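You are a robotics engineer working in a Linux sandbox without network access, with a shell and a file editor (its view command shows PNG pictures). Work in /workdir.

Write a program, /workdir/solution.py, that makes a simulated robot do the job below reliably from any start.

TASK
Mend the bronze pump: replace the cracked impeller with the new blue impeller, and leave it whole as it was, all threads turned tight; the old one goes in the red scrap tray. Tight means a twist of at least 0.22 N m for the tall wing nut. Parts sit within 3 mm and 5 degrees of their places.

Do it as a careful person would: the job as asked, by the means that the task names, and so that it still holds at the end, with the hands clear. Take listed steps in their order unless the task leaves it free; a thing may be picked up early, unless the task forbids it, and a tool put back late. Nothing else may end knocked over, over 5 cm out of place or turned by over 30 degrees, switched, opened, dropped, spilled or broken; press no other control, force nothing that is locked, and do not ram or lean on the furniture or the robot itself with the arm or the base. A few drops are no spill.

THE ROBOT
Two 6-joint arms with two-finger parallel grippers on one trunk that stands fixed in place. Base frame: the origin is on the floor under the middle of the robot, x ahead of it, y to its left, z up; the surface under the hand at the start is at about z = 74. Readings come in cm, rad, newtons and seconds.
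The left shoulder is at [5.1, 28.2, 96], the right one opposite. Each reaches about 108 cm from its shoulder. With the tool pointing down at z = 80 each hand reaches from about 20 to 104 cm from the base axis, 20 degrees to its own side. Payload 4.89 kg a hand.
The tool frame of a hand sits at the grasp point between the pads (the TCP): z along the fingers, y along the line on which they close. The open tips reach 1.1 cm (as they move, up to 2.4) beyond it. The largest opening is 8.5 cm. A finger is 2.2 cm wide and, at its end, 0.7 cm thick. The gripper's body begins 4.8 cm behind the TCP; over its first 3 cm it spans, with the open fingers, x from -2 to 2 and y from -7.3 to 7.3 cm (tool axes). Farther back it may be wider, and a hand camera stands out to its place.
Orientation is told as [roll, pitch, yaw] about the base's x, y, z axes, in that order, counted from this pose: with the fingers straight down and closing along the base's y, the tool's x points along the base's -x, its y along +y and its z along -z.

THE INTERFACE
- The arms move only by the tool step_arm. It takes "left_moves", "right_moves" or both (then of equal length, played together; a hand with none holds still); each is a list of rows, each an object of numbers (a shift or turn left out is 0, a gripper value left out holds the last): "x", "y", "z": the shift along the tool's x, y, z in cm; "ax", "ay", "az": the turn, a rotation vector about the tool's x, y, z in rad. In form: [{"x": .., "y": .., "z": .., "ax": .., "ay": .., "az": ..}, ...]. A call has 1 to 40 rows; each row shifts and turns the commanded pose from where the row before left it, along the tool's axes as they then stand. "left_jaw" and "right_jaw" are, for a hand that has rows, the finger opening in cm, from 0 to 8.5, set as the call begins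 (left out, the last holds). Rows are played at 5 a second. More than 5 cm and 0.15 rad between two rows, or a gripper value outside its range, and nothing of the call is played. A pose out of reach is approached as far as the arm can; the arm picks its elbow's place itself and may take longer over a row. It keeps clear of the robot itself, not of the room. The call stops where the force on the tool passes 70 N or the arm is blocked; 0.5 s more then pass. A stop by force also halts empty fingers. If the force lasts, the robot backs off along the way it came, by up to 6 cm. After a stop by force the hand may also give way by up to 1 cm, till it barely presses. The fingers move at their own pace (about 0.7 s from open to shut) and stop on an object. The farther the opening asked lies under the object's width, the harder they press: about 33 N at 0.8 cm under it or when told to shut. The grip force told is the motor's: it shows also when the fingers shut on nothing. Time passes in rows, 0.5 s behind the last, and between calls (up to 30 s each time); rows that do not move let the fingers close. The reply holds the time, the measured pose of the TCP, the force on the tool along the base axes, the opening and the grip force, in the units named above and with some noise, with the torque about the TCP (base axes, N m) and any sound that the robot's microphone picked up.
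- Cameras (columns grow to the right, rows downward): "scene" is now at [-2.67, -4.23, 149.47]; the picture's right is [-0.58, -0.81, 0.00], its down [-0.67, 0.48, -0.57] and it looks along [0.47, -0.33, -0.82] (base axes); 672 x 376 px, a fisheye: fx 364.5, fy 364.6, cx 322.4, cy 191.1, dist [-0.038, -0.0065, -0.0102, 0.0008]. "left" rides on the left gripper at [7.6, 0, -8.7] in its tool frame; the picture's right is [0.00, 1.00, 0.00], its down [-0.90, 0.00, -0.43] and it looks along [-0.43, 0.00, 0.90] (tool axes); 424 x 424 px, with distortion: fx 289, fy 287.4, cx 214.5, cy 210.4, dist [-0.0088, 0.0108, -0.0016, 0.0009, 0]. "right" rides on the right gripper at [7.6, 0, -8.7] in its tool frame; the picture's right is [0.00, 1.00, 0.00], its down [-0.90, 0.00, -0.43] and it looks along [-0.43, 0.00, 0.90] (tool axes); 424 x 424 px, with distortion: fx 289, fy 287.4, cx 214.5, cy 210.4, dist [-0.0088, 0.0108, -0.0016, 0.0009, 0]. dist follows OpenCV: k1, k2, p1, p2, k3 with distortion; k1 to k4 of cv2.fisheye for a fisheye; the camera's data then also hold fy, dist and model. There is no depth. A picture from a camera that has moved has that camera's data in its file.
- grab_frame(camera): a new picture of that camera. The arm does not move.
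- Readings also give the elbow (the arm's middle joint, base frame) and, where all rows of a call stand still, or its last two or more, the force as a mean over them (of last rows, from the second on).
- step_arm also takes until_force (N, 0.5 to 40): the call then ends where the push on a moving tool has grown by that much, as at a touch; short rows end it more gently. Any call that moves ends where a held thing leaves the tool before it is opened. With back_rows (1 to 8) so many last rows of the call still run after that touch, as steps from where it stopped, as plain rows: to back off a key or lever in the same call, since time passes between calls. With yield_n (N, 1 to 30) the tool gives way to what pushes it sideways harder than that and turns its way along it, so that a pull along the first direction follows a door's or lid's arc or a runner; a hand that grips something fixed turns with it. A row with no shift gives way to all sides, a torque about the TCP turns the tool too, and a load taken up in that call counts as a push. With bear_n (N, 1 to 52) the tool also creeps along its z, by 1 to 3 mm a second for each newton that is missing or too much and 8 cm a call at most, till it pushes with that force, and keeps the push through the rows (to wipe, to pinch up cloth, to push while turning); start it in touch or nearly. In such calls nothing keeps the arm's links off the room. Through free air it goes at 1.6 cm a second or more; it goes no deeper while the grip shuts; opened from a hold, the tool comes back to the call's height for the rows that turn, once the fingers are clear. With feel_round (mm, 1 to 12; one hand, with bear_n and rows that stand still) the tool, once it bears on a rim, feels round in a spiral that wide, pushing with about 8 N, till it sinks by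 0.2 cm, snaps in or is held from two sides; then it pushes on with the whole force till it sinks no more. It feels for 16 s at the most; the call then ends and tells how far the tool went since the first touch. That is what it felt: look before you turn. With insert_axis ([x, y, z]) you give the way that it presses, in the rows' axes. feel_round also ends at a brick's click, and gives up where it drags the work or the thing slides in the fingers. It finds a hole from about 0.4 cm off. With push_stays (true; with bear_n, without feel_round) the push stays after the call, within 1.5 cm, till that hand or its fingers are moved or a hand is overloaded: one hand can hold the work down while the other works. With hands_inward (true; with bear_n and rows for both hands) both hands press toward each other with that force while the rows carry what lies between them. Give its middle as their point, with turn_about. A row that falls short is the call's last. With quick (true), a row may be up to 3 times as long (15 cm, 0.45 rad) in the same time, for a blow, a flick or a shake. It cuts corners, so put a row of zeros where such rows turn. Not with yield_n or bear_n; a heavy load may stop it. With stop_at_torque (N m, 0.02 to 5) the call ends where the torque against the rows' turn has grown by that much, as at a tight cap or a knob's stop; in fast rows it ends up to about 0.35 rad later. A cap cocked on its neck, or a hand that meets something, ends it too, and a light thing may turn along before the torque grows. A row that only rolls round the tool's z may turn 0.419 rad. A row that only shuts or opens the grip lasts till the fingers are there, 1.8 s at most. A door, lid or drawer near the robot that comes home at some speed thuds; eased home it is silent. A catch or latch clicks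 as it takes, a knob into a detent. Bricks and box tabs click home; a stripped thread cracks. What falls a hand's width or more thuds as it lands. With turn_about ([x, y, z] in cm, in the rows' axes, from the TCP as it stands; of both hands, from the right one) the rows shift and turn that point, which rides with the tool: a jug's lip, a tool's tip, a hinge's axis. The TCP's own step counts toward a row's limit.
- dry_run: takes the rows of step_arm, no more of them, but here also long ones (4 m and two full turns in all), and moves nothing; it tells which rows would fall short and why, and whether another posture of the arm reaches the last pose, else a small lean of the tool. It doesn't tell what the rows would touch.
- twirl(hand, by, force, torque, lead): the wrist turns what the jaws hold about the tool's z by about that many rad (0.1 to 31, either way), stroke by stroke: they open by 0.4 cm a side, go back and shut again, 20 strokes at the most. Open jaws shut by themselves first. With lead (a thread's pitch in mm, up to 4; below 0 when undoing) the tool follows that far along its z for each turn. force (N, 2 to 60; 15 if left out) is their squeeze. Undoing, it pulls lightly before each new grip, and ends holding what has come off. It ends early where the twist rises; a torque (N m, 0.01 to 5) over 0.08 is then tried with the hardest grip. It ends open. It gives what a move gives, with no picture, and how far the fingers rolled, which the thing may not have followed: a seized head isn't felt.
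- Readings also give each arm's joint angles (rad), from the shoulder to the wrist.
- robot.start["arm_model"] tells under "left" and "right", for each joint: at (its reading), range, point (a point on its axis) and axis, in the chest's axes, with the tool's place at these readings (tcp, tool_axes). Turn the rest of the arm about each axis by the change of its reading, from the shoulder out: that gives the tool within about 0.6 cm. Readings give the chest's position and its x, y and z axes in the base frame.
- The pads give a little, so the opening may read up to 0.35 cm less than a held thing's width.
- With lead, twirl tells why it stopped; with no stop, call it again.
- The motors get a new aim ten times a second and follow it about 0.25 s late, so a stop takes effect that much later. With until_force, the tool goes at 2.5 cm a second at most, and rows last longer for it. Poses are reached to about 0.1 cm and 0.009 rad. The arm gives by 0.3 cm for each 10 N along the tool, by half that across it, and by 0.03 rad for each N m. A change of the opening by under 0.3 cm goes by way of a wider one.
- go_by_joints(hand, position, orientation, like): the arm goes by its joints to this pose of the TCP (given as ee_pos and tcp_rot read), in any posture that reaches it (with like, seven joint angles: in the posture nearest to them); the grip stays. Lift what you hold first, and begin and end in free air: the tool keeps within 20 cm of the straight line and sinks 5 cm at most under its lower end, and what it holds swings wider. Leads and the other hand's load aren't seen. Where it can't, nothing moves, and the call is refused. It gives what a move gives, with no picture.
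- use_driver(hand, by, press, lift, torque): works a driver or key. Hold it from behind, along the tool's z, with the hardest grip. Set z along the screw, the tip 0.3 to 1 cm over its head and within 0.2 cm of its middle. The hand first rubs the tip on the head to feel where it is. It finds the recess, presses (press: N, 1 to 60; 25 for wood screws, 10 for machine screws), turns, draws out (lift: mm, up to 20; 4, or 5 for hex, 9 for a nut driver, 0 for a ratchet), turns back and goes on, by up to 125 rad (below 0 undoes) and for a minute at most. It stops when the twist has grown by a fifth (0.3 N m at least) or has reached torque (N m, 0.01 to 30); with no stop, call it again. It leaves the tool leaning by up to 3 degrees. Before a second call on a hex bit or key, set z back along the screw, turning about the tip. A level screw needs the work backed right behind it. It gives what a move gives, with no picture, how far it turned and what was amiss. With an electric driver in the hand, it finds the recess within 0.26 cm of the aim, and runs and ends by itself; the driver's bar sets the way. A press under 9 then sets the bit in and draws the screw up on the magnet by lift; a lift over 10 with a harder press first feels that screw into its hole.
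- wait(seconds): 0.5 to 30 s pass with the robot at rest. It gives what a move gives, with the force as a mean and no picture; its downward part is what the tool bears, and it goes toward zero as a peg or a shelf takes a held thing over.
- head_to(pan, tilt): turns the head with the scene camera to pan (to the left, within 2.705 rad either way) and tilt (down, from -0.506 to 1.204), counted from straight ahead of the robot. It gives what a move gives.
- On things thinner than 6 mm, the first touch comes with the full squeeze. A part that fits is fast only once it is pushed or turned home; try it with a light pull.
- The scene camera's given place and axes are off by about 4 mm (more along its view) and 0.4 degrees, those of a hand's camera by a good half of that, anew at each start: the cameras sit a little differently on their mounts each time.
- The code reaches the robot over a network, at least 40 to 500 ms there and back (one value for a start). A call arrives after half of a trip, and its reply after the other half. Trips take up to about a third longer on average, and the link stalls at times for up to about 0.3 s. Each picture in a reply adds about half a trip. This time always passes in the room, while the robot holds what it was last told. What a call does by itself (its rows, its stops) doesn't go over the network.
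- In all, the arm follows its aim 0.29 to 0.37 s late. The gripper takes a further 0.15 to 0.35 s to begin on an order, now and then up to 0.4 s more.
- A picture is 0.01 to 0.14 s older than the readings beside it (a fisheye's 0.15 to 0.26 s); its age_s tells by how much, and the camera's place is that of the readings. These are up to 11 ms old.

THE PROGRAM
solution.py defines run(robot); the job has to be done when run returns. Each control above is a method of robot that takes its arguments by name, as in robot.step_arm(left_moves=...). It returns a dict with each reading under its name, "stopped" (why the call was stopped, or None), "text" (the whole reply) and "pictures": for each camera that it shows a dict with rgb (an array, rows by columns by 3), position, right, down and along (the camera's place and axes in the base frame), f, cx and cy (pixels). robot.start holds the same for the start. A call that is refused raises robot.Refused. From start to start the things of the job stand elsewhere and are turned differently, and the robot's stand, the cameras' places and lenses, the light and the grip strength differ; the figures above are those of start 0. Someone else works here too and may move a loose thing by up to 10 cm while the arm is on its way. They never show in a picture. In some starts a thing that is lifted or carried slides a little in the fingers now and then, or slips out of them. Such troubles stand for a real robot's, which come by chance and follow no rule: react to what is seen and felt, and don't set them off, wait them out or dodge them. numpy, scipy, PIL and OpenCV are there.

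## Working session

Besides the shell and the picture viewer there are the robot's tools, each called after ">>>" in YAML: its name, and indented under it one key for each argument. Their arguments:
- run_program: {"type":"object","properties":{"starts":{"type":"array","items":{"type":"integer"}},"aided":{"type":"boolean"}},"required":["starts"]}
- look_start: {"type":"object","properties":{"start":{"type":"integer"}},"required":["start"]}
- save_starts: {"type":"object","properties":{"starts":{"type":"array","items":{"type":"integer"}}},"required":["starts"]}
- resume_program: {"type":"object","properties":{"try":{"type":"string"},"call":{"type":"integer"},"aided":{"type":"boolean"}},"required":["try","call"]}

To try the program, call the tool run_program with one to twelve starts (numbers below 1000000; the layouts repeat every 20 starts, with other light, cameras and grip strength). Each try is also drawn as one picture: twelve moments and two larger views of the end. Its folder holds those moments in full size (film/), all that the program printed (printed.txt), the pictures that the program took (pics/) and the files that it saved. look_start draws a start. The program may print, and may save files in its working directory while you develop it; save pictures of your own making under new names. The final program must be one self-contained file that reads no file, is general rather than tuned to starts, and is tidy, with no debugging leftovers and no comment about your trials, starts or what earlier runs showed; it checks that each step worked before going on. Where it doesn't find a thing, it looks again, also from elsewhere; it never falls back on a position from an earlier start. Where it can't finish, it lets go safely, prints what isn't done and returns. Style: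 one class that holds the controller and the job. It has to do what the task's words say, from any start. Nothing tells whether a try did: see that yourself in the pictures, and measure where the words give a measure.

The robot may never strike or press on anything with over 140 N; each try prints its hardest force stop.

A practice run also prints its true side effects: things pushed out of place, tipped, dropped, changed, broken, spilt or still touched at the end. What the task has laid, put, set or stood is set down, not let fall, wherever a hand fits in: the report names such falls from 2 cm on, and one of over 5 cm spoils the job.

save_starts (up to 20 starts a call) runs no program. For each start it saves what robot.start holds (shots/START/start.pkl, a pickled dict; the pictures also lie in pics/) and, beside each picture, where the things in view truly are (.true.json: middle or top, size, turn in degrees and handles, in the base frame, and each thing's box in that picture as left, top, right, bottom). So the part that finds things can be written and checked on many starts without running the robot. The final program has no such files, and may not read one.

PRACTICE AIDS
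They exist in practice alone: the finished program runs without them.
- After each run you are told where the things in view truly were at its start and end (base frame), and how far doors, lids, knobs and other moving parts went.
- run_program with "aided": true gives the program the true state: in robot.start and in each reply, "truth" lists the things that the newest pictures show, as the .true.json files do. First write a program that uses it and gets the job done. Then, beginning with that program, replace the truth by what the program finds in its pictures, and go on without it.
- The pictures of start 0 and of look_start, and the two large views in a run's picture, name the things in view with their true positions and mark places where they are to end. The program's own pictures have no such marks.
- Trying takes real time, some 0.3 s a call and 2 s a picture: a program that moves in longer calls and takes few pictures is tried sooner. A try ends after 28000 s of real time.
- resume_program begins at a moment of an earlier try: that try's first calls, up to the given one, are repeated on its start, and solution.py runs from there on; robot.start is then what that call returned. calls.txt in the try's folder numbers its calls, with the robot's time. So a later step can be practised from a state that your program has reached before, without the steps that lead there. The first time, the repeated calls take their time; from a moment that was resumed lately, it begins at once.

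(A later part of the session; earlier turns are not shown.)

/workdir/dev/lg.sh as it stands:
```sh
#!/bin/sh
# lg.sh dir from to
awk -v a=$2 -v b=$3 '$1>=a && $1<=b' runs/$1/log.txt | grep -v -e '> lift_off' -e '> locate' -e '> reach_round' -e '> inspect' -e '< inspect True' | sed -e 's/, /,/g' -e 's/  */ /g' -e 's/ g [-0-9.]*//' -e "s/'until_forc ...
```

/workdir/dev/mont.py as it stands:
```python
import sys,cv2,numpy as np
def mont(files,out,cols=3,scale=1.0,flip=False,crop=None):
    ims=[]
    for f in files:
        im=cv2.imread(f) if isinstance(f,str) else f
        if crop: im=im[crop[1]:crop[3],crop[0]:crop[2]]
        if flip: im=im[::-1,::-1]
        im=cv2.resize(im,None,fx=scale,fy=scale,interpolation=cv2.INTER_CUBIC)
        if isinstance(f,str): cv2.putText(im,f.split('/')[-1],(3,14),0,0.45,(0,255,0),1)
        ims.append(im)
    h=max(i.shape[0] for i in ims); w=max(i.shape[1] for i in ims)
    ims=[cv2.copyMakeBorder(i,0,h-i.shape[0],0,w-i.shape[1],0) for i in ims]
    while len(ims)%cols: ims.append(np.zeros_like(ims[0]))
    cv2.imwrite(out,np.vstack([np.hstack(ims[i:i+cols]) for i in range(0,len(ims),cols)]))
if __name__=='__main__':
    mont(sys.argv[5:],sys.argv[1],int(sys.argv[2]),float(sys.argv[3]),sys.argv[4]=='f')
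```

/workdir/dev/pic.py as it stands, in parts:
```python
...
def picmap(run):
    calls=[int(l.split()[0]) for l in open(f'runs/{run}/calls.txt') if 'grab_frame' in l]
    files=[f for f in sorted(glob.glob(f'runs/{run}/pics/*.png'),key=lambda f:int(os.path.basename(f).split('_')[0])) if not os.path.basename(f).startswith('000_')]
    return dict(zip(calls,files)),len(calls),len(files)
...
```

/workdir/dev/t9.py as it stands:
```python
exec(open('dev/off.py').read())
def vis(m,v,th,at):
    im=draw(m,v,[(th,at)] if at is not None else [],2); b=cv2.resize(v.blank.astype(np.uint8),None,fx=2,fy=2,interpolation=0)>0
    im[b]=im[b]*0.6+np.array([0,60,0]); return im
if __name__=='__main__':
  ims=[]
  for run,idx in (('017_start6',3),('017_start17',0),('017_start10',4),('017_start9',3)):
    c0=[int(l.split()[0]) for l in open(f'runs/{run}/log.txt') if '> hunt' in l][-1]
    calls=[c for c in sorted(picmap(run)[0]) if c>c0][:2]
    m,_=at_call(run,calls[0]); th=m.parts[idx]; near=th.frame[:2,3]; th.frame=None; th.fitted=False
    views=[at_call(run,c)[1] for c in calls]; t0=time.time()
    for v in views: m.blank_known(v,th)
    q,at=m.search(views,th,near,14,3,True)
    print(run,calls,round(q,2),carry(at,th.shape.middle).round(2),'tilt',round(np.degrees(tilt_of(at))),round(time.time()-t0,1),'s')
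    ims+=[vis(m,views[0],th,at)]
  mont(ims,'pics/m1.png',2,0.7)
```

```bash
cd /workdir && cat dev/pic.py dev/off.py; dev/lg.sh 021_start3 64 80; dev/lg.sh 021_start12 66 100;  dev/lg.sh 021_start5 84 104
```

```text
import sys,glob,os
def picmap(run):
    calls=[int(l.split()[0]) for l in open(f'runs/{run}/calls.txt') if 'grab_frame' in l]
    files=[f for f in sorted(glob.glob(f'runs/{run}/pics/*.png'),key=lambda f:int(os.path.basename(f).split('_')[0])) if not os.path.basename(f).startswith('000_')]
    return dict(zip(calls,files)),len(calls),len(files)
if __name__=='__main__':
    sys.path.insert(0,'dev'); from mont import mont
    m,a,b=picmap(sys.argv[1]); print(a,b)
    mont([m[int(c)] for c in sys.argv[4:]],'pics/m1.png',int(sys.argv[2]),float(sys.argv[3]))
import sys,json,pickle,time,glob,os
sys.path.insert(0,'dev')
from mont import mont
src=''.join(open(f).read() for f in sorted(glob.glob('src/[a-y]_*.py')))
exec(compile(src,'sol','exec'))
def loadpic(png):
    d=json.load(open(png[:-4]+'.json')); d['rgb']=cv2.imread(png)[:,:,::-1].copy(); return d
def mk(start=None):
    m=PumpMender(SimpleNamespace(Refused=KeyError,dry_run=lambda **k:{'text':''},start=start or pickle.load(open('shots/0/start.pkl','rb')))); return m
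def handview(m,png,w,mount=None,hand='left'):
    pic=loadpic(png); m.hand=hand
    if mount is not None: m.mounts[hand]=mount
    A=np.column_stack([pic['right'],pic['down'],pic['along']]); C=frame(pic['position']); C[:3,:3]=A
    N=frame((7.6,0,-8.7)); N[:3,:3]=np.column_stack([[0,1,0],[-0.9005,0,-0.4347],[-0.4347,0,0.9005]])
    T=C@inv(N); p=hand_pose(T); m.pose=lambda:p; m.opening=lambda:w
    return m.view_of(pic,hand)
def draw(m,v,items,sc=3,crop=None):
    im=cv2.resize(np.asarray(v.lens['rgb'])[:,:,::-1],None,fx=sc,fy=sc,interpolation=cv2.INTER_CUBIC); al=[]
    for th,T in items:
        P,D,_=m.edges_seen(v,th,T); uv,_=m.edge_pixels(v,T,P,D); al.append(uv)
        for u in uv: cv2.circle(im,tuple(np.round(((u+.5)*sc-.5)*16).astype(int)),14,(255,0,255),-1,cv2.LINE_AA,4)
    if crop:
        c=np.clip(np.vstack(al).mean(0),crop,v.size-crop).astype(int); im=im[(c[1]-crop)*sc:(c[1]+crop)*sc,(c[0]-crop)*sc:(c[0]+crop)*sc]
    return im
from pic import picmap
import re
def at_call(run,call):
    snap=pickle.load(open(f'runs/{run}/snap.pkl','rb')); k=max(k for k in snap if k<=call); s=snap[k]
    if not s['mounts']: s=snap[min(k for k in snap if snap[k]['mounts'])]
    m=mk(); m.table=s['table']; m.mounts=dict(s['mounts'])
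    for t,(f,se,fi) in zip(m.things,s['things']): t.frame,t.seat,t.fitted=f,se,fi
    w=8.5
    for l in open(f'runs/{run}/log.txt'):
        p=l.split()
        if p and p[0].isdigit() and int(p[0])<=call and ' play ' in l: w=float(re.search(r' w ([-\d.]+)',l).group(1))
    png=picmap(run)[0][call]
    return m,handview(m,png,w,None,png.split('_')[-1][:-4])
 64 204.3 q scrap tray 0.0 [72.188,-18.512,74.011] pic 64 err [-0.51,-0.01,0.01] yaw -7.2 tilt 0.0/0
 64 204.3 q new impeller 0.77 [68.173,-5.776,74.011] pic 64 err [-0.03,0.02,0.01] yaw -0.6 tilt 0.0/0
 64 204.3 search first wing nut 0.31 [64.011,13.862,74.854] pic 64 err [-0.12,0.2,-0.28] yaw 0.7 tilt 99.1/86
 65 224.1 play 8 8.5 [64.34,12.52,84.17,0.0,0.005,0.602] F [0.4,0.3,-0.5] Mz -0.01 w 8.5 
 66 224.1 q scrap tray 0.0 [72.188,-18.512,74.011] pic 66 err [-0.51,-0.01,0.01] yaw -7.2 tilt 0.0/0
 66 224.1 q new impeller 0.0 [68.173,-5.776,74.011] pic 66 err [-0.03,0.02,0.01] yaw 29.4 tilt 0.0/0
 67 229.0 play 16 8.5 [64.94,13.55,82.21,0.0,0.0,-0.599] F [-0.7,0.8,0.2] Mz -0.01 w 8.5 
 68 229.0 q scrap tray 0.0 [72.188,-18.512,74.011] pic 68 err [-0.51,-0.01,0.01] yaw -7.2 tilt 0.0/0
 68 229.0 q new impeller 0.0 [68.173,-5.776,74.011] pic 68 err [-0.03,0.02,0.01] yaw 29.4 tilt 0.0/0
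 68 229.0 search first wing nut 0.39 [64.164,13.837,74.859] pic 68 err [0.01,0.1,0.09] yaw -0.3 tilt 85.0/86
 69 229.0 regrasp first wing nut width 3.55 [64.924,12.696,77.088,0.266,0.0,-0.494] tilt 1.483 -> 1.483
 70 243.1 play 7 4.8 [64.57,11.94,79.88,0.265,-0.005,-0.49] F [-0.7,-0.3,-0.3] Mz 0.04 w 4.84 
 71 245.9 play 9 {uf: 4} [64.82,12.62,77.24,0.264,0.004,-0.499] F [0.1,0.3,0.2] Mz -0.01 w 4.84 
 72 245.9 q first wing nut 0.67 [64.189,13.827,74.859] pic 72 err [0.03,0.09,0.09] yaw -0.3 tilt 85.0/86
 73 248.1 play 2 [65.02,12.73,77.08,0.272,-0.003,-0.492] F [-0.3,0.4,0.2] Mz -0.01 w 4.84 
 74 250.7 play 11 {uf: 2} [65.03,12.72,76.81,0.271,-0.002,-0.492] F [-0.4,0.2,-0.2] Mz -0.01 w 4.84 SR 9 touch
 75 252.1 play 2 [65.01,12.64,77.03,0.271,-0.002,-0.492] F [0.8,0.7,-0.6] Mz 0.01 w 4.84 
 76 254.8 play 4 2.7 [65.05,12.73,77.38,0.274,-0.009,-0.492] F [0.5,0.0,5.7] Mz 0.03 w 2.55 
 76 254.8 !!!!! the fingers missed the first wing nut
 76 254.8 > recover
 77 257.4 play 4 3.85 [65.04,12.73,77.34,0.274,-0.011,-0.492] F [0.5,0.7,-0.5] Mz -0.07 w 3.8 
 78 260.9 play 12 {uf: 10} [64.38,11.44,81.88,0.272,-0.002,-0.492] F [0.2,0.7,0.1] Mz 0.03 w 3.8 
 78 260.9 > pick first wing nut
 78 260.9 > hunt first wing nut 
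 79 264.1 play 11 8.5 [59.26,17.19,95.21,-0.005,-0.002,-0.6] F [-0.3,-0.1,0.4] Mz 0.0 w 8.49 
 80 264.1 q scrap tray 0.0 [72.188,-18.512,74.011] pic 80 err [-0.51,-0.01,0.01] yaw -7.2 tilt 0.0/0
 80 264.1 q new impeller 0.63 [68.076,-5.71,74.011] pic 80 err [-0.12,0.09,0.01] yaw -2.1 tilt 0.0/0
 66 202.4 q scrap tray 0.0 [65.928,-11.252,74.022] pic 66 err [-0.27,-0.25,0.02] yaw -6.2 tilt 0.0/0
 66 202.4 q new impeller 0.64 [44.758,4.898,74.022] pic 66 err [-0.14,-0.0,0.02] yaw -2.0 tilt 0.0/0
 66 202.4 search first wing nut 0.22 [57.178,12.046,75.153] pic 66 err [-5.39,-4.4,1.11] yaw 27.5 tilt 53.6/87
 66 202.4 search first wing nut 0.23 [61.082,18.297,74.865] pic 66 err [-0.05,0.04,-0.27] yaw 3.6 tilt 99.1/87
 67 232.4 play 17 8.5 [61.35,16.86,84.09,0.0,0.0,0.595] F [-1.3,0.5,-0.6] Mz 0.01 w 8.5 
 68 232.4 q scrap tray 0.0 [65.928,-11.252,74.022] pic 68 err [-0.27,-0.25,0.02] yaw -6.2 tilt 0.0/0
 68 232.4 q new impeller 0.0 [44.758,4.898,74.022] pic 68 err [-0.14,-0.0,0.02] yaw 28.0 tilt 0.0/0
 69 236.4 play 15 8.5 [61.35,18.41,84.09,-0.003,0.0,-0.597] F [-0.4,-0.2,-0.1] Mz -0.01 w 8.5 
 70 236.4 q scrap tray 0.0 [65.928,-11.252,74.022] pic 70 err [-0.27,-0.25,0.02] yaw -6.2 tilt 0.0/0
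 70 236.4 q new impeller 0.0 [44.758,4.898,74.022] pic 70 err [-0.14,-0.0,0.02] yaw 28.0 tilt 0.0/0
 70 236.4 search first wing nut 0.45 [61.116,18.315,74.871] pic 70 err [-0.03,-0.0,0.04] yaw 0.2 tilt 87.3/87
 70 236.4 regrasp first wing nut width 2.83 [62.522,17.918,77.107,0.0,0.16,1.054] tilt 1.523 -> 1.523
 71 250.9 play 25 3.9 [62.81,18.38,80.15,-0.002,0.154,1.052] F [0.4,0.2,0.4] Mz -0.03 w 3.89 
 72 253.4 play 9 {uf: 4} [62.54,17.82,77.24,-0.005,0.16,1.052] F [-0.4,0.4,3.5] Mz 0.0 w 3.89 
 73 253.4 q first wing nut 0.56 [61.155,18.421,74.871] pic 73 err [0.0,0.09,0.04] yaw -0.5 tilt 87.3/87
 74 254.7 play 2 [62.56,17.87,77.23,-0.003,0.162,1.04] F [-2.2,-4.8,7.0] Mz -0.06 w 3.92 
 75 255.8 play 11 {uf: 2} [62.56,17.89,77.25,-0.005,0.164,1.039] F [-0.6,-0.1,0.7] Mz -0.03 w 3.86 SR 3 touch
 76 256.8 play 2 [62.53,18.0,77.37,0.003,0.164,1.04] F [-0.2,-0.7,1.5] Mz -0.04 w 3.86 
 77 258.9 play 4 1.8 [62.53,18.01,77.39,0.003,0.164,1.04] F [0.2,0.9,1.3] Mz -0.01 w 2.8 
 77 258.9 > lift
 78 260.1 play 3 [62.61,17.96,78.07,0.003,0.164,1.04] F [0.2,0.8,-0.9] Mz -0.02 w 1.75 SR 3 the held thing left the tool
 78 260.1 !!!!! the first wing nut slipped out of the fingers
 78 260.1 > recover
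 79 261.9 play 4 3.05 [62.61,17.97,78.07,0.003,0.164,1.04] F [-0.5,-0.7,-1.0] Mz 0.0 w 3.08 
 80 265.0 play 12 {uf: 10} [63.05,18.7,82.9,0.003,0.164,1.04] F [0.5,0.0,0.4] Mz 0.02 w 3.08 
 80 265.0 > pick first wing nut
 80 265.0 > hunt first wing nut 
 81 271.1 play 27 8.5 [56.34,21.75,95.2,0.0,0.001,-0.597] F [0.2,-0.3,-0.5] Mz 0.0 w 8.5 
 82 271.1 q scrap tray 0.0 [65.928,-11.252,74.022] pic 82 err [-0.27,-0.25,0.02] yaw -6.2 tilt 0.0/0
 82 271.1 q new impeller 0.73 [44.775,4.854,74.022] pic 82 err [-0.12,-0.05,0.02] yaw -0.7 tilt 0.0/0
 83 275.0 play 15 8.5 [56.32,14.93,95.31,0.0,0.003,0.598] F [-0.3,0.6,0.6] Mz 0.01 w 8.5 
 84 275.0 q scrap tray 0.0 [66.623,-11.031,74.022] pic 84 err [0.42,-0.03,0.02] yaw -0.4 tilt 0.0/0
 84 275.0 q new impeller 0.0 [45.018,3.942,74.022] pic 84 err [0.12,-0.96,0.02] yaw 16.4 tilt 0.0/0
 84 275.0 search first wing nut 0.31 [56.982,12.435,75.544] pic 84 err [-5.84,-3.37,1.28] yaw 49.6 tilt 64.2/84
 85 290.1 play 6 8.5 [55.81,13.0,85.66,0.003,-0.005,0.597] F [0.7,-0.2,0.0] Mz 0.03 w 8.5 
 86 290.1 q scrap tray 0.0 [65.928,-11.252,74.022] pic 86 err [-0.27,-0.25,0.02] yaw -6.2 tilt 0.0/0
 86 290.1 q new impeller 0.0 [44.905,4.937,74.022] pic 86 err [0.0,0.04,0.02] yaw 22.2 tilt 0.0/0
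 87 294.3 play 16 8.5 [56.65,14.14,83.76,0.0,-0.003,-0.601] F [0.6,-1.0,-0.8] Mz 0.02 w 8.5 
 88 294.3 q scrap tray 0.0 [65.928,-11.252,74.022] pic 88 err [-0.27,-0.25,0.02] yaw -6.2 tilt 0.0/0
 88 294.3 q new impeller 0.41 [44.767,4.851,74.022] pic 88 err [-0.13,-0.05,0.02] yaw -1.7 tilt 0.0/0
 88 294.3 search first wing nut 0.22 [59.292,12.089,75.665] pic 88 err [-4.83,-4.87,0.53] yaw 38.4 tilt 99.1/84
 88 294.3 search first wing nut 0.18 [62.507,18.018,74.022] pic 88 err [-0.19,0.92,0.57] yaw -66.1 tilt 0.0/84
 89 320.0 play 16 8.5 [61.5,17.17,84.93,0.0,0.002,0.599] F [-0.5,1.0,-0.6] Mz 0.04 w 8.5 
 90 320.0 q scrap tray 0.0 [65.928,-11.252,74.022] pic 90 err [-0.27,-0.25,0.02] yaw -6.2 tilt 0.0/0
 90 320.0 q new impeller 0.0 [44.767,4.851,74.022] pic 90 err [-0.13,-0.05,0.02] yaw 28.3 tilt 0.0/0
 91 324.0 play 15 8.5 [61.5,18.72,84.95,-0.003,0.0,-0.597] F [-0.9,0.3,0.4] Mz -0.04 w 8.5 
 92 324.0 q scrap tray 0.0 [65.928,-11.252,74.022] pic 92 err [-0.27,-0.25,0.02] yaw -6.2 tilt 0.0/0
 92 324.0 q new impeller 0.0 [44.767,4.851,74.022] pic 92 err [-0.13,-0.05,0.02] yaw 28.3 tilt 0.0/0
 92 324.0 search first wing nut 0.42 [61.614,18.085,74.827] pic 92 err [-0.0,0.03,0.07] yaw -0.3 tilt 84.3/84
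 93 338.7 play 20 3.9 [62.71,17.1,80.32,0.003,-0.002,0.852] F [0.5,0.1,-0.4] Mz 0.01 w 3.92 
 94 341.3 play 9 {uf: 4} [62.7,17.17,77.24,-0.007,-0.004,0.852] F [0.1,0.8,0.4] Mz 0.03 w 3.92 SR 9 touch
 95 341.3 q first wing nut 0.49 [61.628,18.155,74.827] pic 95 err [0.01,0.1,0.07] yaw -0.1 tilt 84.3/84
 96 342.6 play 2 [62.69,17.17,77.45,-0.005,-0.004,0.852] F [0.2,-1.1,0.1] Mz 0.02 w 3.92 
 97 344.2 play 11 {uf: 2} [62.7,17.14,77.25,-0.005,-0.004,0.852] F [0.7,-0.6,0.0] Mz 0.02 w 3.92 SR 5 touch
 98 345.3 play 2 [62.74,17.26,77.46,-0.005,-0.004,0.852] F [0.1,-0.4,0.8] Mz 0.0 w 3.92 
 99 347.7 play 4 1.8 [62.7,17.51,77.59,0.004,-0.007,0.859] F [0.0,6.2,1.7] Mz 0.11 w 2.21 
 99 347.7 !!!!! the fingers missed the first wing nut
 99 347.7 > recover
 100 350.8 play 4 3.51 [62.67,17.74,77.82,0.009,-0.012,0.862] F [0.4,1.4,-0.8] Mz -0.01 w 3.47 
 84 240.8 regrasp first wing nut width 3.55 [46.148,26.366,76.476,0.0,-0.8,1.583] tilt 1.732 -> 0.0
 85 247.8 play 30 4.8 [46.11,24.2,78.66,-0.002,-0.796,1.587] F [0.5,0.0,-0.5] Mz -0.02 w 4.89 
 86 250.3 play 9 {uf: 4} [46.15,26.39,76.37,-0.002,-0.796,1.587] F [0.6,0.0,-0.1] Mz -0.02 w 4.89 
 87 250.3 q first wing nut 0.48 [46.018,29.242,74.863] pic 87 err [-0.05,-0.29,0.03] yaw 1.3 tilt 99.2/99
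 88 251.7 play 2 [46.07,26.19,76.53,0.009,-0.805,1.587] F [0.2,-0.7,0.6] Mz -0.03 w 4.89 
 89 254.2 play 11 {uf: 2} [46.17,26.17,76.28,0.005,-0.805,1.588] F [-0.4,0.7,1.3] Mz 0.02 w 4.89 SR 9 touch
 90 255.3 play 2 [46.13,26.08,76.46,0.007,-0.805,1.587] F [0.9,0.1,0.0] Mz 0.02 w 4.89 
 91 257.8 play 4 2.7 [46.13,26.08,76.46,0.007,-0.805,1.587] F [-0.7,-0.3,0.5] Mz -0.01 w 3.53 
 91 257.8 > lift
 92 259.1 play 3 [46.14,26.08,77.28,0.007,-0.805,1.587] F [-0.9,-0.4,-0.3] Mz -0.01 w 3.53 
 92 259.1 < lift True
 92 259.1 > park 
 95 272.5 play 58 [44.69,23.69,78.33,0.005,0.923,-1.588] F [0.0,0.5,0.3] Mz 0.02 w 3.53 
 96 272.5 hold before first wing nut err [-0.06,-0.03,0.31] yaw -7.8 tilt 0.4/0
 96 272.5 q first wing nut 0.38 [44.769,25.949,74.002] pic 96 err [0.02,0.29,-1.16] yaw -6.1 tilt 5.9/0
 96 272.5 q first wing nut 0.19 [44.824,25.692,75.455] pic 96 err [0.02,-0.1,0.31] yaw -12.5 tilt 0.4/0
 96 272.5 hold after True err [0.02,0.29,-1.16] yaw -6.1 tilt 5.9/0
 97 274.1 play 3 [44.27,23.21,79.52,0.063,1.023,-1.613] F [-0.4,-0.7,-0.2] Mz -0.04 w 3.53 
 98 275.4 play 3 {uf: 4} [44.3,23.21,78.81,0.08,1.021,-1.588] F [-0.1,0.5,-0.1] Mz -0.04 w 3.53 
 99 278.9 play 14 {uf: 3.0} [44.35,23.14,77.48,0.065,1.016,-1.609] F [-0.1,-0.4,0.4] Mz 0.03 w 3.53 
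 99 278.9 !!!!! the first wing nut didn't come to rest where it should
 99 278.9 > recover
 99 278.9 > lift
 100 280.2 play 3 [44.35,23.14,78.15,0.063,1.014,-1.611] F [-0.3,-0.1,-0.3] Mz 0.02 w 3.53 
 100 280.2 < lift True
 100 280.2 > park 
 102 281.8 play 4 [43.2,20.17,79.62,0.07,1.023,-1.602] F [-0.4,-0.4,-0.2] Mz -0.02 w 3.53 
 103 281.8 hold before first wing nut err [0.11,0.42,-1.1] yaw -5.9 tilt 0.2/6
 103 281.8 q first wing nut 0.43 [43.548,22.815,75.542] pic 103 err [0.08,0.43,-1.11] yaw -4.3 tilt 1.4/6
 103 281.8 q first wing nut 0.44 [43.584,22.85,75.546] pic 103 err [0.09,0.44,-1.1] yaw -5.2 tilt 0.2/6
 103 281.8 hold after False err [0.09,0.44,-1.1] yaw -5.2 tilt 0.2/6
 104 283.4 play 3 {uf: 4} [43.3,20.2,78.77,0.07,1.023,-1.602] F [0.7,0.0,0.7] Mz -0.01 w 3.53 
```

```bash
cd /workdir && cat > dev/pm.py <<'E'
# pm.py cols scale run:call ...
import sys; sys.path.insert(0,'dev')
from pic import picmap
from mont import mont
fs=[]
for a in sys.argv[3:]:
    r,c=a.split(':'); m=picmap(r)[0]
    for k in c.split(','): fs.append(m[int(k)])
mont(fs,'pics/m1.png',int(sys.argv[1]),float(sys.argv[2]))
E
python3 dev/pm.py 4 1.0 021_start3:66,68,72,84 021_start12:68,70,73,95 021_start5:176,182,184,96
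```

```text
(no output)
```

View /workdir/pics/m1.png

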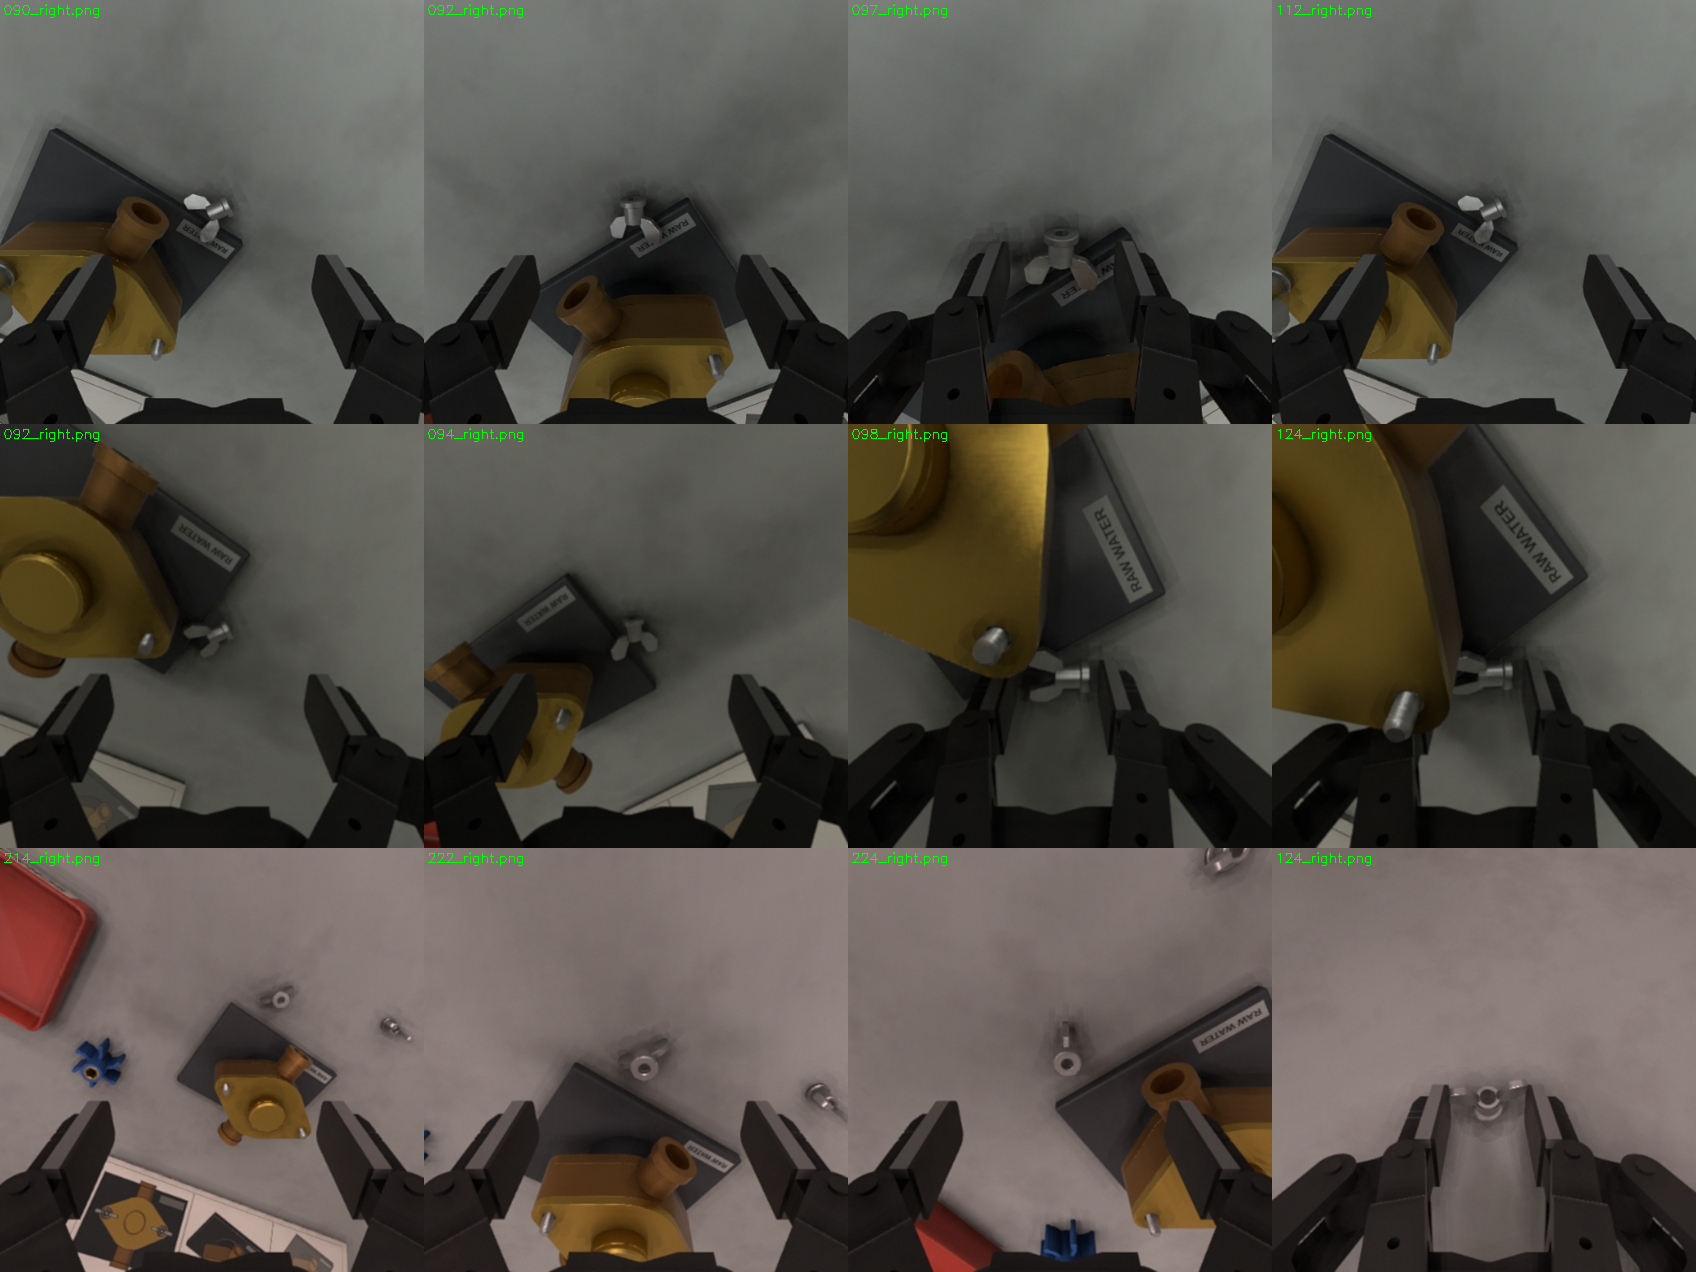

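```bash
cd /workdir && cp -r src /tmp/src_021 && cat dev/t12.py dev/t10.py dev/ed.py
```

```text
exec(open('dev/t9.py').read().split("if __name__")[0])
from multiprocessing import Pool
def one(a):
    run,c0,name=a
    calls=[c for c in sorted(picmap(run)[0]) if c>c0][:2]
    m,_=at_call(run,calls[0]); th=[t for t in m.parts if t.name==name][0]; near=th.frame[:3,3].copy(); th.frame=None; th.fitted=False
    views=[at_call(run,c)[1] for c in calls]; t0=time.time()
    for v in views:
        for o in (m.tray,m.new):
            if not o.fitted: m.track(v,o)
        m.blank_known(v,th)
    q,at=m.search(views,th,near,18,4,True)
    q2,a2=m.search(views,th,near,18,4,True,[carry(at,th.shape.middle)]); x=f' 2nd {q2:.2f} {None if a2 is None else carry(a2,th.shape.middle).round(1)}'
    l=[l for l in open(f'runs/{run}/log.txt') if ' search ' in l and int(l.split()[0])>calls[1]][0]
    return f"{run} {calls} {q:.2f} {carry(at,th.shape.middle).round(1)} tilt {np.degrees(tilt_of(at)):.0f} {x} | {l[l.index('tilt'):].strip()}"
jobs=[(r[5:],int(l.split()[0]),l.split('> hunt ')[1].strip()) for r in sorted(glob.glob('runs/020_start1[247]')) for l in open(r+'/log.txt') if '> hunt' in l and 'nut' in l]
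with Pool(2) as p:
    for s in p.imap(one,jobs): print(s)
exec(open('dev/off.py').read())
m=mk(); m.hand='right'; m.pose=lambda:np.array([60,0,90,0,0,0.]); m.opening=lambda:5
print(m.base('right'),[round(m.overreach(np.array(p)),1) for p in ([97.7,-35.6,80,0,0,0],[85,25,77,0,0.9,0.5],[75,-12,77,0,.8,0],[75,-12,77,0,.55,0],[75,-12,77,0,.8,1.3],[68,14,77,0,.55,0],[68,14,77,0,.55,-.65])])
m.pump.frame=frame((66.7,4,74),(0,0,-PI/2)); m.tray.frame=frame((67.7,-23.5,74),(0,0,-PI/2)); m.leaflet.frame=frame((90,4,74))
rng=np.random.default_rng(0)
from collections import Counter
def trial(part,rest,n,R):
    C=Counter(); T=[]; bad=[]
    part.fitted=False
    while sum(C.values())<n:
        xy=rng.uniform(-R,R,2); onp=abs(xy[0])<5.5 and abs(xy[1])<7.5
        at=set_on(part.shape,frame(turn=(0,0,rng.uniform(-PI,PI)))@rest,np.r_[xy+[66.7,4],74+0.8*onp]+[0,0,.001])
        if m.clearance(part.shape,at,[part])<-0.01: continue
        part.frame=at; t0=time.time()
        if m.upright_grasp(part) is not None: k='std'
        else:
            try: g,p,r=m.best_pinch(part,m.better_rests(part,at)+[at]); k=f'{g.width}->{tilt_of(r):.1f}'
            except TypeError: k='none'; bad.append(xy.round(1).tolist())
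        C[k+(' plate' if onp else '')]+=1; T.append(time.time()-t0)
    part.frame=None; print(part.name,round(tilt_of(rest),2),dict(sorted(C.items())),'cpu',round(max(T),1),bad)
for rest in m.nuts[0].rests: trial(m.nuts[0],rest,50,12)
for rest in m.new.rests: trial(m.new,rest,15,13)
trial(m.cover,np.eye(4),10,14)
def sub(f,a,b):
    f='/workdir/'+f; s=open(f).read(); assert a in s,(f,a); open(f,'w').write(s.replace(a,b,1))
def block(f,a,b,new):
    f='/workdir/'+f; s=open(f).read(); i=s.index(a); j=s.index(b,i) if b else len(s); open(f,'w').write(s[:i]+new+s[j:])
A,B,C,D,E,F,G='src/a_geom.py','src/b_see.py','src/c_move.py','src/d_find.py','src/e_handle.py','src/f_job.py','dev/dbg.py'
```

```bash
cd /workdir && python3 dev/pm.py 4 1.0 021_start14:141,143,149,151,161,163,215,217 021_start9:157,159,162,164 2>&1 | tail -1; grep -n grab_frame runs/021_start9/calls.txt | awk '{print $1}' | cut -d: -f2 | tr '\n' ' ' | cut -c1-600
```

```text
KeyError: 162
1 4 6 8 10 12 14 16 19 61 63 65 67 69 71 74 78 83 85 88 93 99 101 104 145 147 149 151 153 155 157 159 161 164 166 168 170 172 174 176 178 180 182 184 186 188 190 192 194 196 198 200 202 204 206 208 210 212 214 216 218 220 222 224 226 228 230 232 234 236 238 240 242 244 246 248 250 252 256 260 264 266 268 270 272 274 276 278 280 282 284 286 288 290 292 294 296 298 300 302 304 306 308 310 312 314 316 318 320 322 324 326 328 330 332 334 336 338 340 342 344 346 348 350 352 354 356 358 360 362 364 366 368 370 372 
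```

```bash
cd /workdir && python3 dev/pm.py 4 1.0 021_start14:141,143,149,151,161,163,215,217 021_start9:145,147,161,164 2>&1 | tail -1; cat dev/t9.py | head -30
```

```text
exec(open('dev/off.py').read())
def vis(m,v,th,at):
    im=draw(m,v,[(th,at)] if at is not None else [],2); b=cv2.resize(v.blank.astype(np.uint8),None,fx=2,fy=2,interpolation=0)>0
    im[b]=im[b]*0.6+np.array([0,60,0]); return im
if __name__=='__main__':
  ims=[]
  for run,idx in (('017_start6',3),('017_start17',0),('017_start10',4),('017_start9',3)):
    c0=[int(l.split()[0]) for l in open(f'runs/{run}/log.txt') if '> hunt' in l][-1]
    calls=[c for c in sorted(picmap(run)[0]) if c>c0][:2]
    m,_=at_call(run,calls[0]); th=m.parts[idx]; near=th.frame[:2,3]; th.frame=None; th.fitted=False
    views=[at_call(run,c)[1] for c in calls]; t0=time.time()
    for v in views: m.blank_known(v,th)
    q,at=m.search(views,th,near,14,3,True)
    print(run,calls,round(q,2),carry(at,th.shape.middle).round(2),'tilt',round(np.degrees(tilt_of(at))),round(time.time()-t0,1),'s')
    ims+=[vis(m,views[0],th,at)]
  mont(ims,'pics/m1.png',2,0.7)
```

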